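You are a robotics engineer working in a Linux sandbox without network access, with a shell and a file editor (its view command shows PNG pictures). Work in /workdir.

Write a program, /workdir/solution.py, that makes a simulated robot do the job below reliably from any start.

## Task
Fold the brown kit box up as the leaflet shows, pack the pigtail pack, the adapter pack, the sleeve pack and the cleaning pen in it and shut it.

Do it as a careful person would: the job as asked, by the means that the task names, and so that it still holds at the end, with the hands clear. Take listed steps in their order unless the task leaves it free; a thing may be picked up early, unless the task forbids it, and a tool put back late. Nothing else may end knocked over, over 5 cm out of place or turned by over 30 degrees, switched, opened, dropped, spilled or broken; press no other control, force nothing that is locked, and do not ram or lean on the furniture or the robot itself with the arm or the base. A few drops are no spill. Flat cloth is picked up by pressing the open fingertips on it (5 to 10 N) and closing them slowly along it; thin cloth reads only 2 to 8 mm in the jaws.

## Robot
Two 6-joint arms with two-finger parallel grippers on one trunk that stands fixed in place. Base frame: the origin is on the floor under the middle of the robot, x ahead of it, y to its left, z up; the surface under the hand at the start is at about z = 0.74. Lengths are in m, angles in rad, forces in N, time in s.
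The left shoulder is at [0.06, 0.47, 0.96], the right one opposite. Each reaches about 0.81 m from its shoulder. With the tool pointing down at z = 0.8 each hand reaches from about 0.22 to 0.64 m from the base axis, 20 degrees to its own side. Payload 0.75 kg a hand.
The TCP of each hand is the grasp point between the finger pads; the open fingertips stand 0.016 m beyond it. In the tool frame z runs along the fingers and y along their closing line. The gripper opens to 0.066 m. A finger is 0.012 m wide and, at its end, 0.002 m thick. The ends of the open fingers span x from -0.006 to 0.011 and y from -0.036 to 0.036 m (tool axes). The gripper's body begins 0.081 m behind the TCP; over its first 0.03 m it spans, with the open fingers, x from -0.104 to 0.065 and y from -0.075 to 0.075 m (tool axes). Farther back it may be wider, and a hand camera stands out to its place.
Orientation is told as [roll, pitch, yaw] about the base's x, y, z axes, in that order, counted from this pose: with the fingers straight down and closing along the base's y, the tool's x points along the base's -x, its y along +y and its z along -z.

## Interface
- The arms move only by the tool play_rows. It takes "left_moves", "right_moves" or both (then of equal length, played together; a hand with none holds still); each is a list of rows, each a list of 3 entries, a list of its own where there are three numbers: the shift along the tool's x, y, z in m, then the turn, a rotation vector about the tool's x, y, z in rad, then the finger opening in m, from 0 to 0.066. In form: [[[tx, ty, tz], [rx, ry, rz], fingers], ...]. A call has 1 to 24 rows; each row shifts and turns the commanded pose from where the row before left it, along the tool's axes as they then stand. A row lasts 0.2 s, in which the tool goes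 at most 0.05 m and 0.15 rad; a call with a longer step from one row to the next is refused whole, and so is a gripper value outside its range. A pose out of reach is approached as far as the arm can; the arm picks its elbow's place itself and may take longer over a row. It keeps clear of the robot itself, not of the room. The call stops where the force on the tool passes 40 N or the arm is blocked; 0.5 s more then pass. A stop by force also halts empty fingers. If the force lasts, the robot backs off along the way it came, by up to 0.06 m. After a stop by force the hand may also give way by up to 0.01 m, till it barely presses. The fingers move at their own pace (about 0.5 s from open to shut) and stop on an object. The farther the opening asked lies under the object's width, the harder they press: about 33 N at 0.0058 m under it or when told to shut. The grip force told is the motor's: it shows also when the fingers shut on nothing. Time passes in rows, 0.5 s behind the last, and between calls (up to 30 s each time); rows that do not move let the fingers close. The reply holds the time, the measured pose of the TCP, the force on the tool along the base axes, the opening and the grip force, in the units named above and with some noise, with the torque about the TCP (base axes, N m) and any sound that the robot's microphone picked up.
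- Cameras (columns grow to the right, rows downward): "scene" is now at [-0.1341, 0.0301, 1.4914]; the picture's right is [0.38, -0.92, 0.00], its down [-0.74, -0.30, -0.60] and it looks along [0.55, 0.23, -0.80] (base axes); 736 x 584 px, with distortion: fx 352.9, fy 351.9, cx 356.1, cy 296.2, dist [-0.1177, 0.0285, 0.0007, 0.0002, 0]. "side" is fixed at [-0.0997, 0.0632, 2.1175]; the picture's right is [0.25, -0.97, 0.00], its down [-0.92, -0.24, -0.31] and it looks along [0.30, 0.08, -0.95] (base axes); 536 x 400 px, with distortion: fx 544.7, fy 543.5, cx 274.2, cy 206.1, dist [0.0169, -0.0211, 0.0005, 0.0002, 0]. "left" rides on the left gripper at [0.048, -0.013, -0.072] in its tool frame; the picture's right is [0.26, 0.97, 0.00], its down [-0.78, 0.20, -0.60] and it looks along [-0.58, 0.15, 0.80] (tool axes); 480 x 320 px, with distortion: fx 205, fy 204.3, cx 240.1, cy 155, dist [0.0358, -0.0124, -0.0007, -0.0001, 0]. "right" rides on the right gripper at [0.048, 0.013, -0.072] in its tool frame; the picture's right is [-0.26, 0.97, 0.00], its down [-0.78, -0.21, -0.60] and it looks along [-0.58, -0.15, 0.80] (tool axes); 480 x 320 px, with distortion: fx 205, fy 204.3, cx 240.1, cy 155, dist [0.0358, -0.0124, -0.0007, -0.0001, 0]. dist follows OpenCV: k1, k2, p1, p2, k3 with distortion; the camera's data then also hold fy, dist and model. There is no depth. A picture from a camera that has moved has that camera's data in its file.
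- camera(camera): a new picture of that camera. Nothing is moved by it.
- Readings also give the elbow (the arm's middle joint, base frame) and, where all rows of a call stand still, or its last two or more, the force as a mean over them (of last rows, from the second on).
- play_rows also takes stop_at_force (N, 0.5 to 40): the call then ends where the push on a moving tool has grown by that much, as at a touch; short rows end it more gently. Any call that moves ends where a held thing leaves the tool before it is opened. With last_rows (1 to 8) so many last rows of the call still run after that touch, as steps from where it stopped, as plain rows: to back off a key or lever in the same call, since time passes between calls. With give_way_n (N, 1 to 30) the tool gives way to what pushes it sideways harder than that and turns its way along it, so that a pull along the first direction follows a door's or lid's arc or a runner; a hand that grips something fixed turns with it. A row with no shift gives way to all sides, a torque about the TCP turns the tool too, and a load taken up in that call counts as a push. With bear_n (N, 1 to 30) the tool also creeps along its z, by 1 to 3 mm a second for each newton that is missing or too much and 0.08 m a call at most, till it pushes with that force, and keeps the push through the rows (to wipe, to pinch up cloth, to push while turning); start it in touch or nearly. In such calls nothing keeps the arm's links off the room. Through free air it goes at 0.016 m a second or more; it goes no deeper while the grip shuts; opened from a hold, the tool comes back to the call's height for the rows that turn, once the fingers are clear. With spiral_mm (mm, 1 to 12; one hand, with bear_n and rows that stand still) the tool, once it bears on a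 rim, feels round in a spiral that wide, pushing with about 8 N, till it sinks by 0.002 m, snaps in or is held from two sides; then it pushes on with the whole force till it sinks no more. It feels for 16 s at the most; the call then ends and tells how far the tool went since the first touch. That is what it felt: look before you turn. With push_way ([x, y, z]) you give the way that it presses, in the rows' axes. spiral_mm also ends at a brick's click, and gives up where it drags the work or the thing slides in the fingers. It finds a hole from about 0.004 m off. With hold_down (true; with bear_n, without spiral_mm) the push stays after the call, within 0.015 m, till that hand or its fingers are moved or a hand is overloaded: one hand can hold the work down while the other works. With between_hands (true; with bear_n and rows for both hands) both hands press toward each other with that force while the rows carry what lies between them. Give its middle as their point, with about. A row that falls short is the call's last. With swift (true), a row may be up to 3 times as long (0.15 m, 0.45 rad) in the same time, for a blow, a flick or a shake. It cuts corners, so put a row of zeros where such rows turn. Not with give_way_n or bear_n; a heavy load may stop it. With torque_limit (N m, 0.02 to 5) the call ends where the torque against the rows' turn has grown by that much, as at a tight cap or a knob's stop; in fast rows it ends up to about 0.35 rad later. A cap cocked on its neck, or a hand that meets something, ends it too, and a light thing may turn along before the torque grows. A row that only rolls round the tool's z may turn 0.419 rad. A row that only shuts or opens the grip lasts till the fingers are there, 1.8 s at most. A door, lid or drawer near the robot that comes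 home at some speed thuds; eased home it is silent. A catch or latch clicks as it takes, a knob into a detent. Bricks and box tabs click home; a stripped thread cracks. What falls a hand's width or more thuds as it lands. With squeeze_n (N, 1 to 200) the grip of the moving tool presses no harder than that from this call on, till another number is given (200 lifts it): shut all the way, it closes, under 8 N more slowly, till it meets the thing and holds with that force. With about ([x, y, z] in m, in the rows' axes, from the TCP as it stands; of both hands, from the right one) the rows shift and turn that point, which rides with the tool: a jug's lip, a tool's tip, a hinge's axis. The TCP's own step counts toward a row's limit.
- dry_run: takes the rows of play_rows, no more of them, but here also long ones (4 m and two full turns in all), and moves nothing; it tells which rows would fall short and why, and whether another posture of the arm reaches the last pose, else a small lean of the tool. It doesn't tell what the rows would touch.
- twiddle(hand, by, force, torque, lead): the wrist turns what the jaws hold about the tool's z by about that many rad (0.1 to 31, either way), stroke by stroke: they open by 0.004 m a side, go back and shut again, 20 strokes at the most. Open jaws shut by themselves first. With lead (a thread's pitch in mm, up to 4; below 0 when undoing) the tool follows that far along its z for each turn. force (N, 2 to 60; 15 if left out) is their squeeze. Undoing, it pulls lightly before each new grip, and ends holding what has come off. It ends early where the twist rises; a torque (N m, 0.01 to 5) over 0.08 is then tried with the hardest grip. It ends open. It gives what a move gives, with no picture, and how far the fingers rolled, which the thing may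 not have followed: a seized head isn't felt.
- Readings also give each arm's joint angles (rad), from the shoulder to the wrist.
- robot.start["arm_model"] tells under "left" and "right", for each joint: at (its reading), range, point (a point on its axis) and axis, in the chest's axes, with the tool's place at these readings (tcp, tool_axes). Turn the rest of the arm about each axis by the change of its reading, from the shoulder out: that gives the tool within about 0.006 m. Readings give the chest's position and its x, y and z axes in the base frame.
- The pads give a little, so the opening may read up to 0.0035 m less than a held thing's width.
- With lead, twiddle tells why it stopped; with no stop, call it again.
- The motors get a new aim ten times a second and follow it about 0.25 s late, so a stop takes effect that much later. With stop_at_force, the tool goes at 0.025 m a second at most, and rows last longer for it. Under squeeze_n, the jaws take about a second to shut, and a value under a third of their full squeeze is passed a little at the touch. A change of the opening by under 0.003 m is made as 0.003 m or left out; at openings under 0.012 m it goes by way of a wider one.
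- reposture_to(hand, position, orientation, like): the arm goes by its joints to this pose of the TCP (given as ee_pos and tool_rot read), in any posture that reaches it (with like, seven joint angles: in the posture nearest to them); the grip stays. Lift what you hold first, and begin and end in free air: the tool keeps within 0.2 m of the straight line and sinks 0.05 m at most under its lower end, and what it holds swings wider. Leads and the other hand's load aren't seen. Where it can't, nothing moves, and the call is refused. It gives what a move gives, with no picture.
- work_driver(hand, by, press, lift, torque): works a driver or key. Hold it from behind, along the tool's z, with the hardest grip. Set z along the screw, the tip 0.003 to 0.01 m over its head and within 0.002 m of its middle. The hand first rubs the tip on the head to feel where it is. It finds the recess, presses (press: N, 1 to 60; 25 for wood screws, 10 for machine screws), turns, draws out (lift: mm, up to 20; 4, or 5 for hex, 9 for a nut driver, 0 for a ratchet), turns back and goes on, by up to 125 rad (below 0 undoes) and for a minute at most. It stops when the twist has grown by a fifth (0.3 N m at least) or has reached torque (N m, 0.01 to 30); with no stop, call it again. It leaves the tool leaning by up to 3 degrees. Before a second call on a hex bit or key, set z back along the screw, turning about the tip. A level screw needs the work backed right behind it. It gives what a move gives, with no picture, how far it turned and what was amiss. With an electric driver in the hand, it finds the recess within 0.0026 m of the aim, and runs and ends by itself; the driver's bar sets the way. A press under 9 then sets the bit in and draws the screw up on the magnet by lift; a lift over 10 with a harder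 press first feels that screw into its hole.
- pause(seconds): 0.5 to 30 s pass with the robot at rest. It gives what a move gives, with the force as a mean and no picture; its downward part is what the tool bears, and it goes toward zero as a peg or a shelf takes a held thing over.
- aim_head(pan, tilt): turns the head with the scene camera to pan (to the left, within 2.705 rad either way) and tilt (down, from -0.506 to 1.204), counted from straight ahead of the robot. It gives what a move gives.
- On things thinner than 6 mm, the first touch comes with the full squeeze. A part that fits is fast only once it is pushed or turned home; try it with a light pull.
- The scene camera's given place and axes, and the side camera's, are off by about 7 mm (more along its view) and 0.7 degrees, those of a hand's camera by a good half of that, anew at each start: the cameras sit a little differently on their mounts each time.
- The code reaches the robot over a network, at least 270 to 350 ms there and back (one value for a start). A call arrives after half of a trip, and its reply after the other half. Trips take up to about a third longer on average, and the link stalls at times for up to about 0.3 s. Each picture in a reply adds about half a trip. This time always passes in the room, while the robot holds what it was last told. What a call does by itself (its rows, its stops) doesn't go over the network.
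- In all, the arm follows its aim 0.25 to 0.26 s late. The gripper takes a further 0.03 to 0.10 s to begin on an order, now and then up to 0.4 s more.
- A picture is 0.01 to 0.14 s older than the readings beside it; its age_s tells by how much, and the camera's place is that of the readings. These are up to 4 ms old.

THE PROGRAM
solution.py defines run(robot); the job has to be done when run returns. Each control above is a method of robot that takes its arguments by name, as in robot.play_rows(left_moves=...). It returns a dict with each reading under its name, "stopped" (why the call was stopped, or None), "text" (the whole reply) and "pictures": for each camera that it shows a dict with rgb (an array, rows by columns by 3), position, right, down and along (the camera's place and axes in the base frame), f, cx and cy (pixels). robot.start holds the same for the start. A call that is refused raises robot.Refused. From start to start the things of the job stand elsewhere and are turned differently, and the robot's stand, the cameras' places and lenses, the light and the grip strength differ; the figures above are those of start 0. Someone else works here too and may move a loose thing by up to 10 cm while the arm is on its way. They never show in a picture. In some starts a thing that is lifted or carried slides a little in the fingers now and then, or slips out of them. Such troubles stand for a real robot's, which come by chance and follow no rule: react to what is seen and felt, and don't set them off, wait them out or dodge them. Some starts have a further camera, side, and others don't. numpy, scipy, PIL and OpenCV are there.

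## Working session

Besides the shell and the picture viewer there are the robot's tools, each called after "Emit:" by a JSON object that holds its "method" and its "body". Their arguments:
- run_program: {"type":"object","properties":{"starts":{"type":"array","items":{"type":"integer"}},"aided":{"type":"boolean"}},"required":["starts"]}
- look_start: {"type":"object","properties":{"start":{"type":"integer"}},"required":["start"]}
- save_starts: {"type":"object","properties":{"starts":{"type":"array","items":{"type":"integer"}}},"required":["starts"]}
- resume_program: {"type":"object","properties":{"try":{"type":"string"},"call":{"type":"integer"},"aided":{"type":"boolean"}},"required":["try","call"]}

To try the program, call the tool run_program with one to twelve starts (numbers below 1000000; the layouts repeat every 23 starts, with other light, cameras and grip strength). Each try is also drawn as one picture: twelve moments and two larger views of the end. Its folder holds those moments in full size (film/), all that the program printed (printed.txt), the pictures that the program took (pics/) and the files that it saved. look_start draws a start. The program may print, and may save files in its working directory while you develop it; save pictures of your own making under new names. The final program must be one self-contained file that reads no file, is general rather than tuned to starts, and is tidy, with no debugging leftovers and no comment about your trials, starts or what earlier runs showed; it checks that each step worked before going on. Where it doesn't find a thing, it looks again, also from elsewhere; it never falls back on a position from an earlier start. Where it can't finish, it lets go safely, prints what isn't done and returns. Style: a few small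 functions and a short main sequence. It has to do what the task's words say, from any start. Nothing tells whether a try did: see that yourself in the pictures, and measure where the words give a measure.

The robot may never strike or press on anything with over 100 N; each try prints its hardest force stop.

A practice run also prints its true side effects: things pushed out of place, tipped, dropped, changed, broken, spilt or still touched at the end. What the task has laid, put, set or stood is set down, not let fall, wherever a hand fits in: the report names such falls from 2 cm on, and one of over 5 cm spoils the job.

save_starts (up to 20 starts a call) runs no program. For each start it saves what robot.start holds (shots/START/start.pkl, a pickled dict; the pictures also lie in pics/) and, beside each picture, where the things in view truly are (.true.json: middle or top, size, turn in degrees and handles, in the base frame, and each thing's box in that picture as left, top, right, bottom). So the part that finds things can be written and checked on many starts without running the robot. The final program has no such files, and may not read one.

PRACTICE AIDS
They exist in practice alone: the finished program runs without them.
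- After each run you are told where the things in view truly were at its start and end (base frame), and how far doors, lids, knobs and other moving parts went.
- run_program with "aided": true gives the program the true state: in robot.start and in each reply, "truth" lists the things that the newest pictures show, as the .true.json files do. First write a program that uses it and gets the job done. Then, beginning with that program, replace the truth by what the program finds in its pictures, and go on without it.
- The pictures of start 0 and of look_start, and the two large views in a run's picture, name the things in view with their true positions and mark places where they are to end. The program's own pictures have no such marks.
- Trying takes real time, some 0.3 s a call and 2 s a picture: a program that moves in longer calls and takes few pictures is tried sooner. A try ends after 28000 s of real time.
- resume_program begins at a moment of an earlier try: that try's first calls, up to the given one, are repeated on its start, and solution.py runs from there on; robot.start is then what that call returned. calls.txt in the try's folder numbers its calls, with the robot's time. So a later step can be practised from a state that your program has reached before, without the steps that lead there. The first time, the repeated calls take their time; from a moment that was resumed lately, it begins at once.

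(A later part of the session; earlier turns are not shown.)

```bash
cd /workdir; cat src/20_arm.py src/65_front.py src/80_main.py
```

```text
# ---------------------------------------------------------------- arms

JOINTS = [0, 1, 3, 4, 5, 6]
SLACK = np.array([2.9, 11.3, 7.3, 2.5, 3.5, 2]) * 1e-3  # how far each joint trails its command
STIFFNESS = np.array([43, 265, 227, 78, 37, 10.4])  # N m per rad
FIRM = 12  # beyond this downward push, in N, a change of the push takes up no more slack
PLATFORM = (0.175, 0.85)  # the x and z within which the robot's own platform lies


def hand_points(poses, grip):
    """The outermost points of the fingers, the gripper's body and the wrist at tool poses."""
    hand = np.array([(x, s * y, z) for s in (-1, 1) for x, y, z in (
        (0, grip / 2 + 0.002, TIP), (0, grip / 2 + 0.031, -0.033), (0.03, grip / 2 + 0.037, -0.06), (-0.03, grip / 2 + 0.037, -0.06),
        (0, 0.08, -0.08), (0.065, 0.03, -0.08), (-0.104, 0.03, -0.08), (0, 0.04, -0.2))])
    return hand @ np.swapaxes(poses[..., :3, :3], -1, -2) + poses[..., None, :3, 3]


def stop_row(reply):
    """How many rows of a stopped call were played to their end."""
    found = re.search(r"row (\d+)", reply["stopped"])
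    return int(found.group(1)) - 1 if found else 0


class Mark(NamedTuple):
    """A true tool pose, the force that the fingertips are to put on things there, and the opening."""
    pose: np.ndarray
    push: np.ndarray = np.zeros(3)
    grip: float = None

    def toward(self, other, part):
        step = between(self.pose, other.pose)
        grip = None if other.grip is None else self.grip + (other.grip - self.grip) * part
        return Mark(self.pose @ nudge(step * part), self.push + (other.push - self.push) * part, grip)


class Arm:
    """One arm's kinematics, with the errors of its readings and what it was last told."""

    def __init__(self, name, reading):
        model = reading["arm_model"][name]
        chest = np.array(reading["chest position"])
        self.name = name
        self.axes = unit(np.array(model["axis"])[JOINTS])
        self.points = np.array(model["point"])[JOINTS] + chest
        self.rest = np.array(model["at"])[JOINTS]
        self.limits = np.array(model["range"])[JOINTS]
        self.home = frame(turn(turn_of(np.transpose(model["tool_axes"]))), model["tcp"] + chest)
        self.offset, self.bias = np.zeros((2, 6))
        self.grip = OPEN
        self.read(reading)
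        self.mount = np.linalg.solve(self.read_pose, camera_pose(reading["pictures"][name]))
        self.restart()

    def chain(self, q):
        """The tool's pose, the joints' axes and a point on each."""
        pose, axes, points = np.eye(4), [], []
        for axis, point, angle in zip(self.axes, self.points, q - self.rest):
            axes.append(pose[:3, :3] @ axis)
            points.append(place(pose, point))
            pose = pose @ hinge(axis, point, angle)
        return pose @ self.home, np.array(axes), np.array(points)

    def solve(self, pose, q):
        """The joint angles near q for a tool pose, or None."""
        for _ in range(40):
            now, axes, points = self.chain(q)
            miss = np.r_[turn_of(pose[:3, :3] @ now[:3, :3].T), pose[:3, 3] - now[:3, 3]]
            if np.abs(miss).max() < 2e-5:
                return q
            jac = np.c_[axes, np.cross(axes, now[:3, 3] - points)].T
            step = np.linalg.solve(jac.T @ jac + 1e-6 * np.eye(6), jac.T @ miss)
            q = q + step * min(1, 0.4 / np.abs(step).max())
        return None

    def read(self, reading):
        rotation = Rotation.from_euler("xyz", reading[self.name + "_tool_rot"]).as_matrix()
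        self.read_pose = frame(rotation @ tool(), reading[self.name + "_ee_pos"])
        self.q = np.array(reading[self.name + "_joint angles"])[JOINTS]
        finer = self.solve(self.read_pose, self.q)
        if finer is not None and np.abs(finer - self.q).max() < 0.02:
            self.q = finer
        self.force = np.array(reading[self.name + "_force"])
        self.width, self.grip_force = reading[self.name + "_grip_width"], reading[self.name + "_grip_force"]

    def restart(self):
        """The commanded pose is the measured one: at the start and after a stop."""
        self.slack, self.bend, self.lead = np.zeros((3, 6))
        self.push = np.zeros(3)
        self.catch_up()

    def catch_up(self):
        """Reckon the commanded pose from the measured one."""
        self.command, self.aim = self.chain(self.q + self.lead)[0], self.q

    def learn(self):
        """At rest in free air, what the joints fall short by tells how much more to lead them."""
        self.bias = self.bias + 0.3 * np.clip(self.aim - self.q, -0.025, 0.025)

    @property
    def pose(self):
        """Where the tool truly is."""
        return self.chain(self.q + self.offset)[0]

    @property
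    def goal(self):
        """Where the tool is meant to be."""
        return self.chain(self.aim + self.offset)[0]

    def within_limits(self, q):
        return q is not None and np.all(np.abs(q - self.offset - self.limits.mean(1)) < np.ptp(self.limits, axis=1) / 2 - 0.04)

    def posture(self, pose):
        """The true joint angles for a tool pose with the wrist unflipped, or None."""
        for spin in (0, 2, -2):
            q = self.solve(pose, np.r_[self.rest[:3], 0, 1.2, spin])
            if q is not None:
                q[5] = (q[5] + np.pi) % (2 * np.pi) - np.pi
                if self.within_limits(q) and q[4] > 0.15:
                    return q
        return None

    def at_ease(self, pose):
        """Whether a pose is reached with the wrist neither stretched out nor rolled to its end."""
        q = self.posture(pose)
        return q is not None and q[4] > 0.2 and abs(q[5]) < 2.7

    def plan(self, marks, step):
        """Joint readings, pushes and openings, row by row, on straight lines through marks."""
        last, q, path = Mark(self.goal, self.push, self.grip), self.aim + self.offset, []
        for mark in marks:
            mark = mark if isinstance(mark, Mark) else Mark(mark)
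            mark = mark._replace(grip=last.grip if mark.grip is None else mark.grip)
            leg = self.straight(q, last, mark, step) or [(joints, mark.push, mark.grip) for joints in self.swing(q, mark.pose)]
            last, q = mark, leg[-1][0]
            path += [(joints - self.offset, push, grip) for joints, push, grip in leg]
        return path

    def straight(self, q, start, end, step):
        """The rows from one mark to the next, or None where the joints can't follow or the turn is wide."""
        turning, shift = np.linalg.norm(between(start.pose, end.pose).reshape(2, 3), axis=1)
        count, leg = 1 + int(max(shift / step, turning / min(0.12, 16 * step), np.linalg.norm(end.push - start.push) / 3.1)), []
        for part in np.arange(1, count + 1) / count:
            now = start.toward(end, part)
            q = self.solve(now.pose, q)
            if turning > 1.5 or not self.within_limits(q):
                return None
            leg.append((q, now.push, now.grip))
        return leg

    def swing(self, q, pose):
        """Rows for a wide turn in free air: it goes by the joints, so that the wrist turns the right way round, and arches a little."""
        def arched(part):
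            joints = q + part * (end - q)
            over = self.chain(joints)[0]
            over[2, 3] = max(over[2, 3], np.interp(part, (0, 1), heights) + 0.025 * np.sin(np.pi * part))
            higher = self.solve(over, joints)
            return higher if self.within_limits(higher) else joints

        end = self.posture(pose)
        heights = [self.chain(q)[0][2, 3], pose[2, 3]]
        if end is None or min(heights) < TABLE + 0.075:
            raise Failed(f"the {self.name} hand does not reach {pose[:3, 3].round(3)}")
        poses = [self.chain(arched(part))[0] for part in np.linspace(0, 1, 9)]
        steps = np.array([between(a, b) for a, b in zip(poses, poses[1:])])
        count = 1 + int(8 * np.linalg.norm(steps.reshape(-1, 2, 3) / [[0.13], [0.038]], axis=2).max())
        return [arched(part) for part in np.arange(1, count + 1) / count]

    def row(self, q, push, grip):
        """The row that takes the joints to q, led by their slack, by the shoulder's sag and by what a push bends them."""
        pose, axes, points = self.chain(q)
        levers = np.cross(axes, place(pose, Z * TIP) - points)
        bend = levers @ push / STIFFNESS
        self.slack = np.clip(self.slack + (q - self.aim + (bend - self.bend) * (push[2] > -FIRM)) / 0.003, -1, 1)
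        self.bend, self.push, self.grip = bend, push, grip
        self.lead = bend + self.slack * SLACK + self.bias
        reach = np.linalg.norm(place(pose, Z * -0.1)[:2] - points[1, :2])
        self.lead[1] += (reach - 0.37) * (0.03 * self.slack[1] - 0.047) - 0.003
        command = self.chain(q + self.lead)[0]
        nearest = min((x for x, _, z in hand_points(command, grip) if z < PLATFORM[1]), default=1)
        command[0, 3] += max(0, min(PLATFORM[0] + 0.005 - nearest, pose[0, 3] - command[0, 3] + 0.01))
        step = between(self.command, command)
        step *= min(1, 0.049 / (np.linalg.norm(step[3:]) + 1e-9), 0.149 / (np.linalg.norm(step[:3]) + 1e-9))
        self.command, self.aim = self.command @ nudge(step), q
        return [step[3:].tolist(), step[:3].tolist(), float(self.grip)]


class Rig:
    """The robot: its two arms, its cameras and what is known of the box."""

    def __init__(self, robot):
        self.robot = robot
        self.left, self.right = self.arms = [Arm(name, robot.start) for name in ("left", "right")]
        self.head_error = np.eye(4)
        self.box, self.folds = on_table(0.35, 0.15, 0), {"back wall": 0, "lid": 0}
        self.leaflet, self.edges, self.items, self.packed = None, None, {}, set()
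        self.site = self.holder = None
        self.heard = ""

    def note(self, reply):
        self.reply = reply
        self.heard += reply["text"]
        for arm in self.arms:
            arm.read(reply)
        return reply

    def move(self, paths, step=0.035, wait=0, **options):
        """Take each arm through its poses. Tells whether the way was gone without a stop."""
        plans = {arm: arm.plan(marks, step) for arm, marks in paths.items()}
        count = max(map(len, plans.values())) + wait
        for first in range(0, count, 24):
            rows = {arm.name + "_moves": [arm.row(*plan[min(k, len(plan) - 1)]) for k in range(first, min(first + 24, count))]
                    for arm, plan in plans.items()}
            reply = self.note(self.robot.play_rows(**rows, **options))
            log(self, rows, options)
            if reply["stopped"]:
                return self.resume({arm: plan[min(first + stop_row(reply), len(plan) - 1):] for arm, plan in plans.items()}, step, wait)
            if "out of reach" in reply["text"]:
                self.regain(plans)
                self.reply = reply
                return False
        return True

    def resume(self, rest, step, wait):
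        """A stop slackens both arms, so a hand that held presses again. If the stop came from a press, the move goes on with a lighter one."""
        reply = self.reply
        eased = [arm for arm in self.arms if arm.name + " hand" in reply["stopped"] and arm.push[2] < (-FIRM if arm in rest else 0)]
        holding = {arm: [(arm.aim, arm.push, arm.grip)] for arm in self.arms if arm not in rest and arm.push.any()}
        for arm in self.arms:
            arm.restart()
        holding, rest = ({arm: [Mark(arm.chain(q + arm.offset)[0], push * (0.85 if arm in eased else 1), grip) for q, push, grip in plan]
                          for arm, plan in plans.items()} for plans in (holding, rest))
        if holding:
            self.move(holding, 0.004)
        self.reply = reply
        return bool(eased) and self.move(rest, 1.5 * step, wait)

    def regain(self, moved):
        """After a row that fell short, only free air tells where the command is."""
        for arm in moved:
            arm.catch_up()
        if any(arm.push.any() for arm in moved):
            self.move({arm: [arm.goal, frame(position=0.05 * Z) @ arm.goal] for arm in moved}, 0.01, wait=2)
            self.regain(moved)

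    def go(self, arm, *poses, grip=None, step=0.035, wait=0):
        """Move one arm through free air, where it shows if the robot has taken back the command after an overload."""
        arm.grip = arm.grip if grip is None else grip
        if not self.move({arm: poses}, step, wait):
            raise Failed(f"the {arm.name} hand was stopped on its way: {self.reply['stopped']}")
        if np.linalg.norm((arm.pose - arm.goal)[:3, 3]) > 0.017:
            debug('   out of step', arm.name, (arm.pose - arm.goal)[:3, 3])
            arm.catch_up()

    def look(self, arm=None):
        """A picture from a hand, or from the head."""
        name = arm.name if arm else "scene"
        reply = self.robot.camera(camera=name)
        picture, self.heard = reply["pictures"][name], self.heard + reply["text"]
        view = View(picture, arm.pose @ arm.mount if arm else camera_pose(picture) @ self.head_error, arm)
        log_look(self, reply, view)
        return view


# ---------------------------------------------------------------- the front wall

FLOOR = Hold("left", (0, 10, 6), tool(0, 30, -90))
TRAY = {"near side": 90, "far side": 90, "near front ear": 90, "far front ear": 90, "front wall": 90, "wall top": 90, "inner wall": 90}


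def on_side(end, out=12):
    return spot(np.eye(4), (ENDS[end] * (91.5 + out), 30, 22), tool(90, 15, -90))


def front_site(rig):
    front = [(rig.right, finger(crease_frame(np.eye(4), "wall top"), tool(90), x, 0, lean).pose, 0.056) for x, lean in ((70, 52), (-40, 52))]
    return Site(0.36, 0.19, [FLOOR.on(rig), at_edge(rig.right, "wall top", 57, 90), *front, *((rig.left, on_side(end), OPEN) for end in ENDS)])


def lift_inner_wall(rig):
    """Lift the inner wall till it stays ajar; the three panels in a row give way, so it takes a firm push."""
    for push in (7, 10, 12):
        bring(rig, front_site(rig), FLOOR, None if "wall top" in rig.folds else FRONT_END, 0.012)
        lift(rig, rig.right, "wall top", 57, tool(90), angle=48, push=push)
        rig.go(rig.right, finger(crease_frame(rig.box, "wall top"), tool(90), 80, 25, 52))
        locate(rig, {"wall top": 10}, {"wall top": 35})
        if rig.folds["wall top"] > 7:
            return
    raise Failed("the inner wall does not stay lifted")


def bend_root(rig):
    """Reach under the lifted inner wall and push its root over."""
    right = rig.right
    mark = partial(finger, crease_frame(rig.box, "wall top", -15), tool(90), lean=52)

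    def at_root(a, force):
        radius = np.interp(a, (30, 115), (18, 23))
        return mark(radius * cos(a), radius * sin(a), push=(-force * sin(a), 0, force * cos(a)))

    work(rig, right, [mark(66, 4), mark(40, 4), mark(22, 7)], 8)
    snap(rig, 'under gf %.1f' % right.grip_force, right, mark.args[0])
    work(rig, right, [at_root(a, 9) for a in range(30, 101, 10)], 4, wait=1)
    snap(rig, 'root gf %.1f' % right.grip_force, right, mark.args[0])
    work(rig, right, [at_root(100, 0), mark(15, 22), mark(60, 25)], 8)


def crease_wall_top(rig):
    """Lift the inner wall and push it over close to its root, so that the narrow wall top takes the fold."""
    left, right = rig.arms
    lift_inner_wall(rig)
    let_go(rig, left)
    rig.go(left, spot(rig.box, (20, -126, 16), tool(0, 42, -90)))
    press(rig, left, spot(rig.box, (20, -126, 5), tool(0, 42, -90)), 20)
    bend_root(rig)
    aside(rig, right)
    snap(rig, 'creased', left)
    locate(rig, *({"wall top": angle} for angle in (10, 35, 60)))
    require(rig.folds["wall top"] > 45, "the wall top is not creased")


def pin(rig, x=1.5, z=47, grip=13, push=(0, 0, 0)):
    """The mark for the right hand with one finger outside the upright front wall and the other over its top."""
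    return finger(crease_frame(rig.box, "front wall", -15), tool(90), x, z, 58, push, grip)


def front_angle(rig):
    """Look how far the front wall stands up."""
    locate(rig, *({"front wall": angle} for angle in (0, 22, 48)))
    return rig.folds["front wall"]


def raise_front(rig):
    """Push the front wall upright, open the fingers over its top and pin that in their V."""
    right = rig.right

    def mark(x, z, a=0):
        return finger(crease_frame(rig.box, "front wall", -15), tool(90), x, z, 50 + a / 11, (-a / 20, 0, 0), max(0, a - 56))

    if front_angle(rig) < 8:
        lift(rig, right, "front wall", 56, tool(90), -15, lean=30, clear=36)
    hop(rig, right, mark(95, 22).pose, 0, 100)
    require(front_angle(rig) >= 8, "the front wall does not stay lifted")
    arc = [mark(42 * cos(a) + 1.5 * sin(a), 1.5 + 42 * sin(a) - 1.5 * cos(a), a) for a in range(10, 91, 10)]
    work(rig, right, [mark(64, 4)] + arc, 8, wait=1)
    snap(rig, 'raised', right)
    work(rig, right, [pin(rig, 1.5, 44, 22, (-3, 0, 0)), pin(rig, push=(-2, 0, -9))], 5, wait=1)
    snap(rig, 'pinned gf %.1f' % right.grip_force, right)
    require(right.width < 0.02 and right.grip_force > 1.5, "the front wall is not pinned")


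def pinch_side(rig, end):
    """Stand a side upright between the fingers, so that its ear drops behind the front wall."""
    left = rig.left
    turned = frame(tool(handy(left, rig.box @ on_side(end))) @ tool())
    hop(rig, left, rig.box @ on_side(end) @ turned, OPEN)
    work(rig, left, [Mark(rig.box @ on_side(end, 0) @ turned, grip=0)], 4, wait=3)
    require(0.001 < left.width < 0.006, f"the {end} side is not between the fingers")
    set_grip(rig, left, 30)
    snap(rig, 'side', rig.right)


def roll_in(rig):
    """Roll the inner wall over the ears with one finger."""
    base = crease_frame(rig.box, "front wall", 45)

    def on_inner_wall(b, grip, force=3.5, gap=0):
        r = np.interp(b, (0, 60), (40, 44))
        x, z = -6.9 - r * cos(b) - (1.5 + gap) * sin(b), 54.5 - r * sin(b) + (1.5 + gap) * cos(b)
        return finger(base, tool(90), x, z, np.interp(b, (0, 60), (-30, -22)), (force * sin(b), 0, -force * cos(b) - 1), grip, -1)

    hop(rig, rig.left, on_inner_wall(0, 58, 0, 20).pose, 0.058, 100)
    work(rig, rig.left, [on_inner_wall(b, 58) for b in (0, 15, 30, 45)] + [on_inner_wall(64, 44)], 6)
    snap(rig, '64', rig.left, base)


def squeeze_wall(rig):
    """Squeeze the double wall shut; where its tabs stick on the floor, lifting it a little frees them."""
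    left, pose = rig.left, rig.left.pose
    for up in (-2, 4, 8):
        work(rig, left, [Mark(pose, up * Z, 0.01)], 3, wait=3)
        debug('   squeezed', up, left.width, left.grip_force)
        if left.width < 0.02:
            break
    work(rig, left, [Mark(pose, -3 * Z)], 3)
    require(left.width < 0.02, "the inner wall does not go in")
    work(rig, left, [Mark(left.pose, -4 * Z, left.width)], 3, wait=1)
    rig.box = rig.box @ frame(position=Y * (place(np.linalg.solve(rig.box, left.pose), Z * TIP)[1] + 0.0905))
    snap(rig, 'eased gf %.1f' % left.grip_force, left)


def click_in(rig):
    """Hold the double wall shut with the left hand and press its top with the right, till the tabs click into the floor."""
    right = rig.right
    for force in (20, 24, 24):
        work(rig, right, [pin(rig), pin(rig, 7, 50, 26)], 5)
        squeeze_wall(rig)
        work(rig, right, [pin(rig, grip=20, push=(-3, 0, 0)), pin(rig, push=(-3, 0, -force))], 5, wait=2)
        snap(rig, 'pressed', right)
        if "click" in rig.heard:
            break


def lock_front(rig):
    """Raise the front wall, roll the inner wall in and press its tabs into the floor."""
    bring(rig, front_site(rig), FLOOR, within=0.012)
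    raise_front(rig)
    for end in ENDS:
        pinch_side(rig, end)
    roll_in(rig)
    click_in(rig)
    withdraw(rig)
    snap(rig, 'rolled', rig.left)
    rig.folds.update(TRAY)
    locate(rig, {"front wall": 90}, {"front wall": 50})
    require(rig.folds["front wall"] > 75, "the front wall does not stay up")
    rig.folds.update(TRAY)


# ---------------------------------------------------------------- the job

STEPS = {
    "find the blank": survey,
    "make room": clear_table,
    "place the blank": place_blank,
    "raise the far side": partial(raise_side, end="far"),
    "raise the near side": partial(raise_side, end="near"),
    "fold the ears in": fold_ears,
    "crease the wall top": crease_wall_top,
    "lock the front wall": lock_front,
    "pack the items": pack,
    "fold the flap": fold_flap,
    "fold the far wing": partial(fold_wing, end="far"),
    "fold the near wing": partial(fold_wing, end="near"),
    "raise the lid": lift_lid,
    "shut the box": shut}


def attempt(rig, name):
    """Try a step a few times, with the hands taken away in between. Tells whether it worked."""
    for _ in range(4):
        try:
            STEPS[name](rig)
            return True
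        except (Failed, rig.robot.Refused) as fault:
            debug('FAILED', name, fault, __import__('traceback').format_exc()[-400:] if 'stopped' in str(fault) else '')
            print(f"Could not {name}: {fault}.")
            withdraw(rig)
    return False


def run(robot):
    rig, names = Rig(robot), list(STEPS)
    for k, name in enumerate(names):
        if not attempt(rig, name):
            return print("Not done:", ", ".join(names[k:]))
    print("The box is folded, packed and shut.")
```

```bash
cd /workdir; cat src/55_items.py src/58_room.py src/75_close.py
```

```text
# ---------------------------------------------------------------- the leaflet

# The middles of its drawings in mm, to the right of the board's middle and up from its foot.
DRAWINGS = np.array([(-152, 219), (-53, 226), (47, 225), (149, 224), (-151, 144), (-51, 136), (45, 135), (145, 136),
                     (-153, 51), (-27, 50), (124, 43)])


def on_board(points):
    """Points of the slanting board in the frame of its foot, whose x runs backward."""
    return np.asarray(points) @ np.array([(0, -1, 0), (0.5, 0, 0.866)]) / 1000


def find_leaflet(view):
    """The pose of the leaflet's foot, from the pattern of its drawings."""
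    pattern = on_board(DRAWINGS[:, None] + [(0, 0), (-50, 0), (50, 0), (0, 43), (0, -41)])
    brown = cv2.GaussianBlur(view.brown, (0, 0), 1.5)
    best, score = np.array([0.5, 0.3, 0]), 0
    for shift, turning, count in ((0.015, 0.06, 22), (0.004, 0.015, 5)):
        steps = np.arange(-count, count + 1)
        spots, yaws = best[:2] + shift * np.stack(np.meshgrid(steps, steps), -1).reshape(-1, 2), best[2] + turning * steps
        for yaw in yaws:
            pixels = view.project(place(on_table(0, 0, yaw), pattern) + np.insert(spots, 2, 0, 1)[:, None, None])
            found = sample(brown, pixels)
            rise = np.clip((found[..., :1] - found[..., 1:]) / 0.1, -1, 1)
            scores = ((rise.min(2) + rise.mean(2)) * (sample(view.hidden, pixels[:, :, 0], 1) == 0)).sum(1) / 2
            if scores.max() > score:
                best, score = np.r_[spots[scores.argmax()], yaw], scores.max()
    debug("leaflet", best.round(3), round(score, 1))
    if score < 4:
        raise Failed("the leaflet is not in sight")
    return on_table(*best)


def clutter(rig, view):
    """The pixels that the box and the leaflet cover."""
    mask = draw_box(view, rig.box, rig.folds)
    corners = [(x, y, z) for y in (-0.21, 0.21) for x, z in ((0, 0), (0.15, 0), (0.15, 0.26))]
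    cv2.fillConvexPoly(mask, cv2.convexHull(np.clip(view.project(place(rig.leaflet, corners)), -9999, 9999).astype(np.int32)), 1)
    return cv2.dilate(mask, np.ones((5, 5)))


def find_edges(rig, view):
    """The table's edges to the right of the box: for each long, straight step in brightness, its outward normal and its offset."""
    light, covered = np.log(view.colour.sum(2) + 30), clutter(rig, view) + view.hidden
    middle, offsets, edges = np.array([0.42, -0.05, TABLE]), np.arange(0.03, 0.45, 0.004), []
    for bearing in np.arange(-160, -19, 1.5):
        out = heading(bearing)
        lines = middle + offsets[:, None, None] * out + np.arange(-0.25, 0.25, 0.01)[:, None] * heading(bearing + 90)
        inner, outer = view.project(lines - 0.005 * out), view.project(lines + 0.005 * out)
        seen = sample(covered, inner, 1) + sample(covered, outer, 1) == 0
        steps = np.abs((np.tanh((sample(light, inner) - sample(light, outer)) / 0.06) * seen).sum(1))
        edges += [np.r_[out, middle @ out + offset] for offset in offsets[steps > np.maximum(0.7 * seen.sum(1), 16)]]
    return np.array(edges + [np.r_[-Y, 1]])


# ---------------------------------------------------------------- the things to pack

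# Length, width and height in mm; of the pen, its blue body.
ITEMS = {"cleaning pen": (62, 18, 18), "adapter pack": (60, 42, 22), "pigtail pack": (75, 48, 20), "sleeve pack": (70, 34, 18)}
CELL = 0.002


class Plan:
    """A picture redrawn as from above at the height of the packs' tops, its colours counted from the table's."""

    def __init__(self, view, masked):
        self.grid, self.eye = table_grid(CELL) + 0.02 * Z, view.pose[:3, 3]
        pixels = view.project(self.grid)
        colour = np.dstack([sample(view.colour[..., k], pixels) for k in range(3)])
        seen = sample(masked, pixels, 1) == 0
        bare = colour[seen & (colour.min(2) > 45) & (np.linalg.norm(self.grid[..., :2] - (0.4, -0.1), axis=2) < 0.25)]
        table = np.median(bare, 0) if len(bare) else np.full(3, 128.0)
        grey = np.ptp(np.log((colour + 12) / (table + 12)), axis=2) < 0.2
        robot = (grey & (colour.sum(2) < 0.55 * table.sum()) | (colour.max(2) < 25)).astype(np.uint8)
        seen &= cv2.dilate(cv2.morphologyEx(robot, cv2.MORPH_OPEN, np.ones((9, 9))), np.ones((3, 3))) == 0
        table = cv2.medianBlur(np.where((seen & grey)[..., None], colour, table).astype(np.uint8), 61)
        self.shade = np.log((colour + 12) / (table + 12.0)).transpose(2, 0, 1)
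        red, green, blue = self.shade
        tints = (blue - np.maximum(red + 0.1, green), green - np.maximum(red, blue),
                 np.minimum(green - blue - 1.2 * (red - green), 3 * (red - green) + 0.1), np.minimum(self.shade.min(0), 0.2 - np.ptp(self.shade, axis=0)))
        self.tint = {name: np.clip(tint / 0.1 - 0.5, 0, 1) * seen for name, tint in zip(ITEMS, tints)}
        self.thing = np.max([*self.tint.values(), np.clip(self.shade.max(0) / 0.1 - 0.5, 0, 1) * seen], 0)
        self.bare, self.seen = (np.abs(self.shade).max(0) < 0.12) * seen, seen * 1.0

    def at(self, image, points):
        return sample(image, (points - self.grid[0, 0, :2])[..., ::-1] / CELL)

    def block(self, name, poses):
        """For an item at each x, y and yaw: points round its top, the same round its outline, and the normals there."""
        length, width, height = np.divide(ITEMS[name], 1000)
        rim, out = along_outline(np.array([(-1, -1), (1, -1), (1, 1), (-1, 1)]) * (length / 2, width / 2), 0.007)
        axes = np.stack([np.cos(poses[:, 2:]), np.sin(poses[:, 2:])], -1)
        rim, out = (v[:, :1] * axes + v[:, 1:2] * axes[..., ::-1] * (-1, 1) for v in (rim, out))
        top, sink = poses[:, None, :2] + rim, (self.eye[:2] - poses[:, None, :2]) * height / (self.eye[2] - TABLE)
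        return top, top + sink * ((sink * out).sum(2, keepdims=True) > 0), out

    def contrast(self, points, out):
        inner, outer = points - 0.0025 * out, points + 0.0025 * out
        step = np.max([np.abs(self.at(shade, inner) - self.at(shade, outer)) for shade in self.shade], 0)
        return np.where(self.at(self.seen, inner) * self.at(self.seen, outer) > 0.9, np.tanh(step / 0.3), 0.3).mean(1)

    def fit(self, name, point):
        """How well the item fits near a point, and its x, y and yaw there."""
        best = np.r_[point, 0]
        for shift, turning, count in ((0.004, np.pi / 15, 5), (0.0015, 0.06, 2), (0.0006, 0.02, 2)):
            shifts, turns = shift * np.arange(-count, count + 1), turning * np.arange(-1.5 * count, 1.5 * count + 1)
            poses = best + np.stack(np.meshgrid(shifts, shifts, turns), -1).reshape(-1, 3)
            top, outline, out = self.block(name, poses)
            filled = self.at(self.thing + (1 - self.seen) / 2, np.hstack([top - 0.003 * out, top - 0.009 * out])).mean(1)
            around = self.at(self.bare + (1 - self.seen) / 2 - self.thing, outline + 0.008 * out).mean(1)
            scores = (self.contrast(top, out) + self.contrast(outline, out)) * (0.5 + filled) * (2 + around) / 9
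            k = scores.argmax()
            best = poses[k]
        hue = self.at(self.tint[name], np.vstack([top[k] - 0.003 * out[k], top[k] - 0.009 * out[k], outline[k] - 0.003 * out[k]])).mean()
        return scores[k] * np.tanh(hue / (0.3 if name == "sleeve pack" else 0.06)), best

    def find(self, names, area):
        """For each of the named items, how well it fits at best within an area of the grid, and its x, y and yaw there."""
        found, free = {}, area & (np.linalg.norm(self.grid[..., :2] - (0.42, -0.1), axis=2) < 0.36)
        for name in names:
            lure = self.thing * np.tanh(cv2.GaussianBlur(self.tint[name], (0, 0), 10) / 0.03)
            heat = (cv2.GaussianBlur(lure, (0, 0), 7) - cv2.GaussianBlur(lure, (0, 0), 20)) * free
            peaks = np.argwhere((heat == cv2.dilate(heat, np.ones((15, 15)))) & (heat > 0.04))
            fits = sorted((self.fit(name, self.grid[x, y, :2]) for x, y in sorted(peaks, key=lambda cell: -heat[tuple(cell)])[:6]), key=lambda fit: -fit[0])
            fits = [fit for fit in fits if all(score < 0.3 or np.linalg.norm(fit[1][:2] - pose[:2]) > 0.025 for score, pose in found.values())]
            debug('  ', name[:3], [(round(float(f[0]), 2), f[1].round(3)) for f in fits[:2]])
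            found[name] = score, pose = fits[0] if fits else (0, np.zeros(3))
            if score > 0.3:
                free &= np.linalg.norm(self.grid[..., :2] - pose[:2], axis=2) > 0.035
        return found


# ---------------------------------------------------------------- room to work in

def off_leaflet(rig, points):
    """How far points are in front of the leaflet or beside it."""
    behind, aside, up = np.moveaxis(place(np.linalg.inv(rig.leaflet), points), -1, 0)
    return np.maximum(0.577 * up - behind, np.abs(aside) - 0.21)


def off_edge(rig, points):
    """How far points are inside the table's edges."""
    return (rig.edges[:, 3] - points @ rig.edges[:, :3].T).min(-1)


def give(arm, poses, push):
    """How far an arm's soft first joint yields to a push along the fingers' closing line."""
    radius = (poses[..., :3, 3] - arm.points[0]) * (1, 1, 0)
    return push * np.abs(np.cross(radius, poses[..., :3, 1]) @ Z) * np.linalg.norm(radius, axis=-1) / STIFFNESS[0]


def room(rig, arm, poses, grip=OPEN, push=0):
    """For tool poses, how far the arm is from the end of its reach and of its give, and the hand from the platform, the leaflet and the table's edge."""
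    points = hand_points(poses, grip)
    sunk = 0 if grip else 0.06  # shut fingers are there to press, and for that the command lies lower
    platform = (points[..., ::2] - PLATFORM - (0.005, sunk)).max(-1)
    wrist = poses[..., :3, 3] - 0.2 * poses[..., :3, 2] - arm.points[1]
    reach = 0.594 + np.minimum(wrist[..., 2], 0) / 3 - np.linalg.norm(wrist, axis=-1)
    return np.min([reach, 0.065 - give(arm, poses, push), platform.min(-1), off_leaflet(rig, points).min(-1) - 0.005, off_edge(rig, points[..., 0, :]) + 0.01], 0)


def reaching(rig, arm, points, *wanted):
    """A wanted attitude, or else the most upright one, in which the shut fingertips reach some points from above; or None."""
    for rotation in (*wanted, *(tool(spin, lean, spin) for lean in (0, 15, -15, 25, -30, 35, 45) for spin in (0, 25, -25, 50, -50))):
        poses = np.array([tip_at(point + up * Z, rotation) for point in points for up in (0, 0.08)])
        if room(rig, arm, poses, 0).min() > 0 and all(arm.posture(pose) is not None for pose in poses):
            return rotation
    return None


def off_item(name, pose, points):
    """How far points are from an item, seen from above."""
    length, width, _ = ITEMS[name]
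    local = np.abs(place(np.linalg.inv(on_table(*pose)), points)[..., :2])
    return (local - (length / 2000 + 0.02 * (name == "cleaning pen"), width / 2000)).max(-1)


def off_items(rig, points, but=None):
    return np.min([np.ones(points.shape[:-1])] + [off_item(name, pose, points) for name, pose in rig.items.items() if name != but], 0)


class Site(NamedTuple):
    """Near where the box is to lie, and what has to be reached there: each an arm, its pose on the box, its opening and maybe its push."""
    x: float
    y: float
    hands: list

    def room(self, rig, boxes):
        return np.min([room(rig, arm, boxes @ pose, *rest) for arm, pose, *rest in self.hands], 0)


def station(rig, site, turning=False):
    """The pose for the box nearest to a site in which its floor is on the table, it is clear of the leaflet and the hands have room."""
    shifts = np.array(list(product(np.arange(-0.08, 0.101, 0.005), np.arange(-0.22, 0.061, 0.01), [0])))
    card = np.vstack([place(pose, SLABS[name][0][:len(PANELS[name][3])]) for name, pose in panel_poses(np.eye(4), rig.folds).items()])
    best = (np.inf, None)
    for yaw in np.radians(np.arange(-20, 31, 5)) if turning else [yaw_of(rig.box)]:
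        poses = np.tile(on_table(site.x, site.y, yaw), (len(shifts), 1, 1))
        poses[:, :3, 3] += shifts
        points = card @ poses[0, :3, :3].T + poses[:, None, :3, 3]
        clear = np.minimum(off_leaflet(rig, points).min(1), off_edge(rig, points[:, :4]).min(1) + 0.015)
        margin = site.room(rig, poses)
        cost = np.linalg.norm(shifts, axis=1) + 0.15 * (abs(yaw) + abs(yaw - yaw_of(rig.box)) / 2)
        cost += 12 * np.maximum(0.003 - clear, 0) + 6 * np.maximum(0.008 - margin, 0)
        best = min(best, (cost.min(), poses[cost.argmin()], margin[cost.argmin()]), key=lambda found: found[0])
    debug("station", site.x, site.y, best[1][:2, 3], np.degrees(yaw_of(best[1])).round(), round(best[2], 3))
    return best[1]


def off_site(rig, site):
    return np.linalg.norm((station(rig, site) - rig.box)[:3, 3])


# ---------------------------------------------------------------- the lid

WALL_TOP = Hold("right", (0, -89, 57), tool(0, 35, 90), 15)
BEHIND = spot(np.eye(4), (-30, 385, 16), tool(0, 52, -90))


def on_lid(x, y=208):
    return Hold("right", (x, y, 6), tool(70, 35, 80))


def hold_lid(rig, site, holder):
    """Bring the tray to a site, from afar with both hands, and hold the lid down there."""
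    locate(rig)
    way = between(rig.box, station(rig, site, True))
    if np.linalg.norm(way[3:]) > 0.05 or abs(way[2]) > np.radians(6):
        aside(rig, rig.right)
        bring(rig, site, rear_hold(rig, site), WALL_TOP)
        aside(rig, rig.left)
    bring(rig, site, holder)


def fold_flap(rig):
    """Crease the flap only so far that it stays springy: it is what keeps the lid shut."""
    hold_lid(rig, Site(0.36, -0.11, [on_lid(0, 200).on(rig), (rig.left, BEHIND, 0)]), on_lid(0, 200))
    fold(rig, rig.left, "flap", 44.2, -90, 115, leans=(25, 45))


def fold_wing(rig, end):
    """Fold a wing flat onto the lid, so that it springs back no further than upright."""
    s = ENDS[end]
    holder = on_lid(-35 * s)
    hold_lid(rig, Site(0.374 - 0.014 * s, -0.11, [at_edge(rig.left, end + " wing", 43, 90 * s, 10 * s), holder.on(rig)]), holder)
    fold(rig, rig.left, end + " wing", 43.2, 90 * s, 178, (10 * s, 22 * s), 12)


def on_panel(name, point, back, lid, flap=0):
    """Where a point of the flat blank is when the back wall, the lid and the flap stand at some angles."""
    return 1000 * place(panel_poses(np.eye(4), {"back wall": back, "lid": lid, "flap": flap})[name], np.divide(point, 1000))


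def on_wing(back):
    """The tool's pose on the box for holding the near wing when the back wall stands at an angle."""
    rotation = turn(X * np.radians(back)) @ turn(Y * np.radians(10)) @ tool(-90, np.interp(back, (0, 40), (-15, 20)) - back, 90)
    return spot(np.eye(4), on_panel("lid", (-83.5, 245, 22), back, 0), rotation)


def lift_lid(rig):
    """Take the lid by its near wing and raise it with the back wall, so that it stays ajar of the table."""
    left, site = rig.left, Site(0.375, -0.11, [(rig.left, on_wing(0), 0.04), (rig.left, on_wing(66), 0.04), (rig.left, BEHIND, 0), WALL_TOP.on(rig)])
    bring(rig, site, WALL_TOP, rear_hold(rig, site))
    hop(rig, left, rig.box @ on_wing(0), 0.04, 100)
    set_grip(rig, left, 0, 8)
    snap(rig, 'pinched', left)
    require(left.width > 0.001, "the wing is not between the fingers")
    work(rig, left, [rig.box @ on_wing(back) for back in (5, 10, 20, 30, 40, 50, 60, 66, 50, 40, 30, 20)], 12, wait=1)
    set_grip(rig, left, 30)
    rig.go(left, backed(left.goal, 0.06))
    hop(rig, left, rig.box @ BEHIND, 0, 140)
    locate(rig, {"back wall": 15})
    snap(rig, 'behind', left)
    require(rig.folds["back wall"] > 7, "the lid does not stay raised")


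def lid_angle(rig):
    """Look how far the lid has come over: 0 when it lies flat, 180 when it is shut."""
    guesses = ((90, 90, 90), (85, 70, 60), (85, 52, 45), (65, 45, 60), (42, 32, 60), (15, 0, 60))
    locate(rig, *(dict(zip(("back wall", "lid", "flap"), guess)) for guess in guesses))
    return rig.folds["back wall"] + rig.folds["lid"]


def swing_lid(rig):
    """Get under the lid and push it over the tray, which the other hand holds down till the flap comes near."""
    left, right = rig.arms
    low = tool(0, 44, 90)

    def behind_lid(t, force=1.5, gap=2):
        back = min(0.88 * t, 90)
        point = on_panel("lid", (-35, 289.5, -gap - 24 * np.tan(np.radians(max(0, 60 - t)))), back, t - back)
        rotation = tool(0, np.interp(t, (30, 70, 130, 160), (52, 60, 58, 50)), -90)
        return pushing(spot(rig.box, point, rotation), rig.box, force * np.array([0, -sin(t), cos(t)]))

    if not right.push.any():
        lid_angle(rig)
        hop(rig, left, rig.box @ BEHIND, 0, 140)
        hop(rig, right, spot(rig.box, (0, -160, 90), low), 0)
    let_go(rig, right)
    if rig.folds["back wall"] + rig.folds["lid"] < 135:
        work(rig, right, [spot(rig.box, (0, -89, 68), low)], 8)
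        press(rig, right, spot(rig.box, (0, -89, 58), low), 9)
    work(rig, left, [spot(rig.box, (-30, 305, 16), tool(0, 52, -90))] + [behind_lid(t) for t in (25, 35, 45, *range(60, 141, 10), 147)], 12, wait=1)
    snap(rig, '147', left)
    if right.push.any():
        let_go(rig, right)
        work(rig, right, [spot(rig.box, (0, -110, 76), low), spot(rig.box, (0, -160, 90), low)], 8)
    work(rig, left, [behind_lid(153), behind_lid(158)], 10, wait=1)
    rig.folds["back wall"] = 90
    require(locate(rig, {"lid": 67, "flap": 60}) < 0.02, "the lid has not come over the tray")
    snap(rig, '158', left)
    rig.go(right, spot(rig.box, (25, -160, 150), tool(0, 25, 90)), frame(position=(0, -0.01, 0.03)) @ straddle(rig, 68, 55).pose, grip=straddle(rig, 68, 55).grip)
    work(rig, right, [straddle(rig, 69, 55)], 6, wait=1)
    snap(rig, 'on flap', right)
    work(rig, left, [behind_lid(158, 0), behind_lid(158, 0, 25)], 8)


def straddle(rig, lid, flap, down=30):
    """The mark with one finger on the lid and the other on its flap."""
    on_top, in_front = on_panel("lid", (25, 292, -1), 90, lid), on_panel("flap", (25, 318.3 + down, -1), 90, lid, flap)
    _, ahead, up = on_top - in_front
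    return Mark(spot(rig.box, (on_top + in_front) / 2, tool(0, np.degrees(np.arctan2(up, ahead)), 90)), grip=np.hypot(ahead, up) / 1000)


def insert_flap(rig):
    """Bend the flap in and lower it behind the front wall; if it lands on the wall, the hand is held up and bends it further."""
    right = rig.right
    for bend in (118, 130, 130):
        for stage in ((70, 72), (71, 95), (72, bend), (76, bend - 3), (80, bend - 12, 22)):
            work(rig, right, [straddle(rig, *stage)], 4, wait=1)
        held_up = 1000 * (right.pose - right.goal)[2, 3] + right.force[2]
        snap(rig, 'in %.1f' % held_up, right)
        if held_up < 10:
            return
    raise Failed("the flap does not go in")


def tuck(rig):
    """Put the flap in and press the lid home, with the other hand behind the back wall."""
    left, right = rig.arms
    rear = tool(90, 35, -90)

    def on_top(lid, lean, grip, force=2):
        return pushing(spot(rig.box, on_panel("lid", (25, 292, -1), 90, lid), tool(0, lean, 90), grip / 2), rig.box, (0, 0, -force), grip / 1000)

    rig.go(left, frame(position=0.09 * rig.box[:3, 1]) @ left.goal, spot(rig.box, (20, 125, 110), rear), spot(rig.box, (20, 118, 45), rear), grip=0.06)
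    work(rig, left, [spot(rig.box, (20, 102, 42), rear)], 6, wait=1)
    snap(rig, 'backed', left)
    insert_flap(rig)
    for mark in (on_top(81, 25, 42), on_top(84, 10, 42), on_top(87, 0, 40), on_top(90, 0, 36), on_top(90, 0, 36, 8)):
        work(rig, right, [mark], 4, wait=1)
    snap(rig, 'home', right)
    work(rig, right, [right.goal, raised(right.goal, 70)], 5)
    aside(rig, right)
    work(rig, left, [spot(rig.box, (20, 125, 45), rear)], 10)
    aside(rig, left)


def shut(rig):
    swing_lid(rig)
    tuck(rig)
    snap(rig, 'shut', rig.left)
    require(lid_angle(rig) > 171, "the lid does not stay shut")
```

```bash
cd /workdir; cat dev/t33.py dev/t32.py; cat dev/ed.py; cat mk.py; cat src/05_debug.py
```

```text
from pv import *
X,Y,Z,TABLE,heading,sample=C.X,C.Y,C.Z,C.TABLE,C.heading,C.sample
x,y=np.meshgrid(np.arange(.62,0.24,-.02),np.arange(.1,-.33,-.02),indexing='ij'); G=np.stack([x,y,x*0+.74],-1).reshape(-1,3)
res={}
for d in sorted(glob.glob('/workdir/runs/11[8-9]_start*')+glob.glob('/workdir/runs/12[0-3]_start*')):
    try: h=pickle.load(open(d+'/survey.pkl','rb'))[0]; r=pickle.load(open(d+'/clear_table.pkl','rb'))['rest']
    except Exception: continue
    rig=C.Rig.__new__(C.Rig); rig.__dict__.update(r); view=C.View(h,h['pose']@r['head_error']); s=int(d.split('start')[1])
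    rig.edges=C.find_edges(rig,view)
    if s==234: rig.edges=np.vstack([rig.edges,pickle.load(open('/workdir/runs/122_start211/clear_table.pkl','rb'))['rest']['edges']])
    inside=G[C.off_edge(rig,G)>0.03]
    light, covered = np.log(view.colour.sum(2) + 30), C.clutter(rig, view) + view.hidden
    middle, offsets = np.array([0.42, -0.05, TABLE]), np.arange(0.03, 0.45, 0.004)
    for bearing in np.arange(-160, -19, 1.5):
        out = heading(bearing)
        lines = middle + offsets[:, None, None] * out + np.arange(-0.25, 0.25, 0.01)[:, None] * heading(bearing + 90)
        inner, outer = view.project(lines - 0.005 * out), view.project(lines + 0.005 * out)
        seen = sample(covered, inner, 1) + sample(covered, outer, 1) == 0
        false=offsets<((inside-middle)@out).max()
        for S in (.03,.06):
          steps = np.tanh((sample(light, inner) - sample(light, outer)) / S) * seen
          for W in (24,28,32,36):
            best = np.abs(np.lib.stride_tricks.sliding_window_view(steps, W, 1).mean(2)).max(1)
            e=res.setdefault((S,W),dict(false={},true={}))
            e['false'][s]=max(e['false'].get(s,0),best[false].max(initial=0))
            if s%23==4 and abs(bearing+44)<6: e['true'][s]=max(e['true'].get(s,0),best[(offsets<.32)&~false].max())
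for k,e in res.items(): print(k,'false',np.round(sorted(e['false'].values())[-5:],2),'true',np.round(list(e['true'].values()),2))
from pv import *
from edges import top,pix
from scipy.ndimage import uniform_filter1d
def new(rig, view):
    X,Y,Z,TABLE,heading,sample=C.X,C.Y,C.Z,C.TABLE,C.heading,C.sample
    light, covered = np.log(view.colour.sum(2) + 30), C.clutter(rig, view) + view.hidden
    middle, offsets, edges = np.array([0.42, -0.05, TABLE]), np.arange(0.03, 0.45, 0.004), []
    for bearing in np.arange(-160, -19, 1.5):
        out = heading(bearing)
        lines = middle + offsets[:, None, None] * out + np.arange(-0.25, 0.25, 0.01)[:, None] * heading(bearing + 90)
        inner, outer = view.project(lines - 0.005 * out), view.project(lines + 0.005 * out)
        seen = sample(covered, inner, 1) + sample(covered, outer, 1) == 0
        steps = np.tanh((sample(light, inner) - sample(light, outer)) / S) * seen
        best = np.abs(np.lib.stride_tricks.sliding_window_view(steps, W, 1).sum(2)).max(1)
        edges += [np.r_[out, middle @ out + offset] for offset in offsets[best > T]]
    return np.array(edges + [np.r_[-Y, 1]])
W,T,S=int(sys.argv[1]),float(sys.argv[2]),float(sys.argv[3])
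x,y=np.meshgrid(np.arange(.75,0.15,-.003),np.arange(.35,-.55,-.003),indexing='ij'); G=np.stack([x,y,x*0+.74],-1)
work=(x>.23)&(x<.64)&(y>-.32)&(y<.1)
ims=[]; rows=[]
for d in sorted(glob.glob('/workdir/runs/11[8-9]_start*')+glob.glob('/workdir/runs/12[0-3]_start*')):
    try: h=pickle.load(open(d+'/survey.pkl','rb'))[0]; r=pickle.load(open(d+'/clear_table.pkl','rb'))['rest']
    except Exception: continue
    rig=C.Rig.__new__(C.Rig); rig.__dict__.update(r); v=C.View(h,h['pose']@r['head_error']); s=int(d.split('start')[1])
    M=[]
    for f in (C.find_edges,new): rig.edges=f(rig,v); M.append(C.off_edge(rig,G)>0)
    rows.append((s%23,s,*(int(100*(m&work).sum()/work.sum()) for m in M)))
    if s%23==4 or abs(rows[-1][2]-rows[-1][3])>2:
        im=top(v)
        for m,c in zip(M,((255,0,0),(0,0,255))): cv2.drawContours(im,cv2.findContours(m.astype(np.uint8),0,1)[0],-1,c,1)
        cv2.putText(im,str(rows[-1]),(4,18),0,.5,(0,255,0),1); ims.append(im)
print(sorted(rows)); ims=ims[:15]; ims+=[ims[0]*0]*(-len(ims)%5); cv2.imwrite('a.png',np.vstack([np.hstack(ims[k:k+5]) for k in range(0,len(ims),5)]))
def sub(f,a,b):
    f='/workdir/src/'+f+('' if f.endswith('.py') else '.py'); s=open(f).read(); assert s.count(a)==1,(f,a,s.count(a)); open(f,'w').write(s.replace(a,b))
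def cut(f,a,b,new):
    f='/workdir/src/'+f+('' if f.endswith('.py') else '.py'); s=open(f).read(); i=s.index(a); j=s.index(b,i) if b else len(s); open(f,'w').write(s[:i]+new+s[j:])
#!/usr/bin/env python3
"""mk.py [first [final [run]]]: a development build of solution.py that runs these steps, from the run's saved state; mk.py final: the clean build;
mk.py dev/eN.py run step: an experiment from a saved state"""
import sys,glob,base64,zlib,pickle,re
a=sys.argv[1:]
def records(f):
    out=[]; f=open(f,'rb')
    try:
        while 1: out.append(pickle.load(f))
    except EOFError: return out
def blob(runs,step): return '\nBLOB=%r\n'%','.join(one(*(r.split(':')+[step])[:2]) for r in runs.split(','))
def one(run,step):
    d=glob.glob('/workdir/runs/%s*'%run)[0]
    if step[0].isdigit():
        saved=[pickle.load(open(f,'rb')) for f in glob.glob(d+'/*.pkl') if not f.endswith(('moves.pkl','looks.pkl','survey.pkl'))]
        m=[m for m in records(d+'/moves.pkl') if m['t']<=float(step)+.05][-1]; t=m['t']
        saved=sorted((r for r in saved if r['rest']['reply']['time_s']<=t),key=lambda r:r['rest']['reply']['time_s'])
        r=saved[-1] if saved else pickle.loads(zlib.decompress(base64.b64decode(re.search(r"BLOB='(.*)'",open(d+'/solution.py').read()).group(1).split(',')[int(__import__('os').environ.get('K',0))])))
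        r['rest'].update(m.get('rest') or dict(box=m['box'],folds=records(d+'/looks.pkl')[-1]['folds'])); r['rest']['reply']['time_s']=t
        for arm in r['arms']:
            s=m['arms'][arm['name']]; arm.update({k:v for k,v in s.items() if k!='pose'})
            if 'bend' not in s: arm['width']=arm['grip']=float(re.search(arm['name']+'_grip_width: (.*)',m['text']).group(1))
    else: r=pickle.load(open(f'{d}/{step}.pkl','rb'))
    r['rest']['heard']=''; t=r['rest']['reply']['time_s']; r['rest']['reply']['pictures']={}
    print(d.split('/')[-1],[l.strip() for l in open(d+'/calls.txt') if ' %s s'%t in l][:2])
    return base64.b64encode(zlib.compress(pickle.dumps(r))).decode()
if a[:1]==['final']:
    s=''.join(open(f).read() for f in sorted(glob.glob('/workdir/src/[1-8]*.py')))
    s=re.sub(r'(?m)^( *)return snap\(.*\n',r'\1return\n',s)
    s=re.sub(r'(?m)^ *(snap|debug|keep|log|log_look|things|save_rig)\(.*\n','',s)
else:
    s=''.join(open(f).read() for f in sorted(glob.glob('/workdir/src/[0-8]*.py')))
    open('/workdir/dev/core.py','w').write(s)
    if a and a[0].endswith('.py'):
        s+=blob(a[1],a[2])+open('/workdir/dev/h.py').read()+open(a[0]).read()
    else:
        s+='\nFIRST,FINAL=%r,%r\n'%((a+['survey'])[0],a[1] if len(a)>1 else 'shut')+(blob(a[2],(a+[a[0]])[3]) if len(a)>2 else '')+open('/workdir/dev/go.py').read()
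open('/workdir/solution.py','w').write(s); compile(s,'s','exec')
import pickle, os, time
import numpy as np
np.set_printoptions(suppress=True, linewidth=220, precision=4)
AIDED = [False]; TRUTH = {}
def debug(*a):
    with open('log.txt', 'a') as f: print(*a, file=f)
def plain(o):
    if isinstance(o, (list, tuple)): return [plain(i) for i in o]
    if isinstance(o, dict): return {k: plain(v) for k, v in o.items()}
    if type(o).__name__ == 'View': return dict(view=1, rgb=o.rgb, pose=o.pose, arm=o.arm.name if o.arm else None, q=o.q, f=o.focus[0], fy=o.focus[1], cx=o.centre[0], cy=o.centre[1], dist=o.dist)
    if type(o).__name__ == 'Arm': return dict(o.__dict__)
    return o
def keep(name, o): pickle.dump(plain(o), open(name + '.pkl', 'wb'))
SHORT = {'left side':'Ls','right side':'Rs','left front ear':'LFe','right front ear':'RFe','left back ear':'LBe','right back ear':'RBe','front wall':'FW','wall top':'WT','inner wall':'IW','back wall':'BW','lid':'Lid','left lid wing':'Lw','right lid wing':'Rw','lid flap':'Fl'}
LAST = {}
def truth_line(truth):
    """the box and the folds that changed since they were last told"""
    out = []
    for t in truth or []:
        n = t['name'].replace('brown kit box', '').strip()
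        if n == '': out.insert(0, '[%.3f %.3f %d%s]' % (*t['centre'][:2], t['yaw'], ' tilt %d' % t['tilt'] if t['tilt'] else ''))
        elif n in SHORT and abs(t['now'] - LAST.get(n, 0)) > 2.5: out.append('%s=%.0f' % (SHORT[n], t['now'])); LAST[n] = t['now']
    return ' '.join(out)
def truth_box(rig): return truth_line(rig.seen.get('truth'))
def tips(arm, base): return [(place(np.linalg.inv(base) @ arm.pose, (0, s * arm.width / 2, TIP)) * 1000).round().astype(int) for s in ((-1, 1) if arm.width > .003 else (0,))]
def snap(rig, tag, arm, base=None, cams=('scene',)):
    T = {}
    if rig.robot.start.get('truth'):
        for c in cams + (arm.name,):
            r = rig.robot.camera(camera=c); rig.heard += r['text']
            if 'heard' in r['text']: debug('   camera', r['text'][-60:])
            for t in r.get('truth') or []: T[t['name']] = t
    base = rig.box if base is None else base
    debug('%4.0f' % rig.reply['time_s'], tag, truth_line(list(T.values())), *tips(arm, base), 'F', (base[:3, :3].T @ arm.force).round().astype(int), 'w%.1f' % (arm.width * 1000), (rig.reply['stopped'] or '')[:80], *[l for l in rig.reply['text'].split('\n') if 'sound' in l or 'heard' in l or 'reach' in l])
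def things(rig):
    inv = np.linalg.inv(rig.box)
    debug([(t['name'][:3], (1000 * place(inv, t['centre'])).round().tolist(), t['yaw'], t['tilt']) for t in rig.robot.camera(camera='scene').get('truth') or [] if 'box' not in t['name']])
def save_rig(rig, name='rig'):
    pickle.dump(dict(arms=[dict(a.__dict__) for a in rig.arms], rest={k: v for k, v in rig.__dict__.items() if k not in ('robot', 'arms', 'left', 'right', 'seen', 'site', 'holder')}), open(name + '.pkl', 'wb'))
    debug('saved', name, 'at time', getattr(rig, 'reply', {}).get('time_s'))
def load_rig(robot, blob):
    import base64, zlib
    d = min((pickle.loads(zlib.decompress(base64.b64decode(b))) for b in blob.split(',')), key=lambda d: sum(np.abs(np.array(robot.start[a['name'] + '_joint angles'])[JOINTS] - a['q']).sum() for a in d['arms']))
    rig = Rig.__new__(Rig); rig.robot = robot; rig.site = rig.holder = None; rig.__dict__.update(d['rest']); rig.folds = {'back wall': 0, 'lid': 0, **rig.folds}
    rig.arms = [Arm.__new__(Arm) for _ in range(2)]
    for a, s in zip(rig.arms, d['arms']): a.lead = np.zeros(6); a.bias = np.zeros(6); a.__dict__.update(s)
    rig.left, rig.right = rig.arms
    return rig
def log(rig, rows, options):
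    if rig.reply['stopped'] or 'reach' in rig.reply['text']: debug('   STOP', rig.reply['time_s'], rig.reply['stopped'], *[l for l in rig.reply['text'].split('\n') if 'reach' in l])
    with open('moves.pkl', 'ab') as f:
        pickle.dump(dict(box=rig.box, t=rig.reply['time_s'], stopped=rig.reply['stopped'], text=rig.reply['text'], options=options, n={k: len(v) for k, v in rows.items()}, arms={a.name: dict(q=a.q, bias=a.bias, aim=a.aim, slack=a.slack, push=a.push, command=a.command, force=a.force, pose=a.pose, bend=a.bend, grip=a.grip, width=a.width) for a in rig.arms}, rest=dict(box=rig.box, folds=rig.folds, items=rig.items, packed=rig.packed)), f)
def log_look(rig, reply, view):
    rig.seen = reply
    with open('looks.pkl', 'ab') as f:
        pickle.dump(dict(t=getattr(rig, 'reply', {}).get('time_s'), key=int(view.rgb.sum()), box=rig.box, folds=dict(rig.folds), truth=reply.get('truth'), arm=view.arm.name if view.arm else None, pose=view.pose, leaflet=rig.leaflet), f)
```

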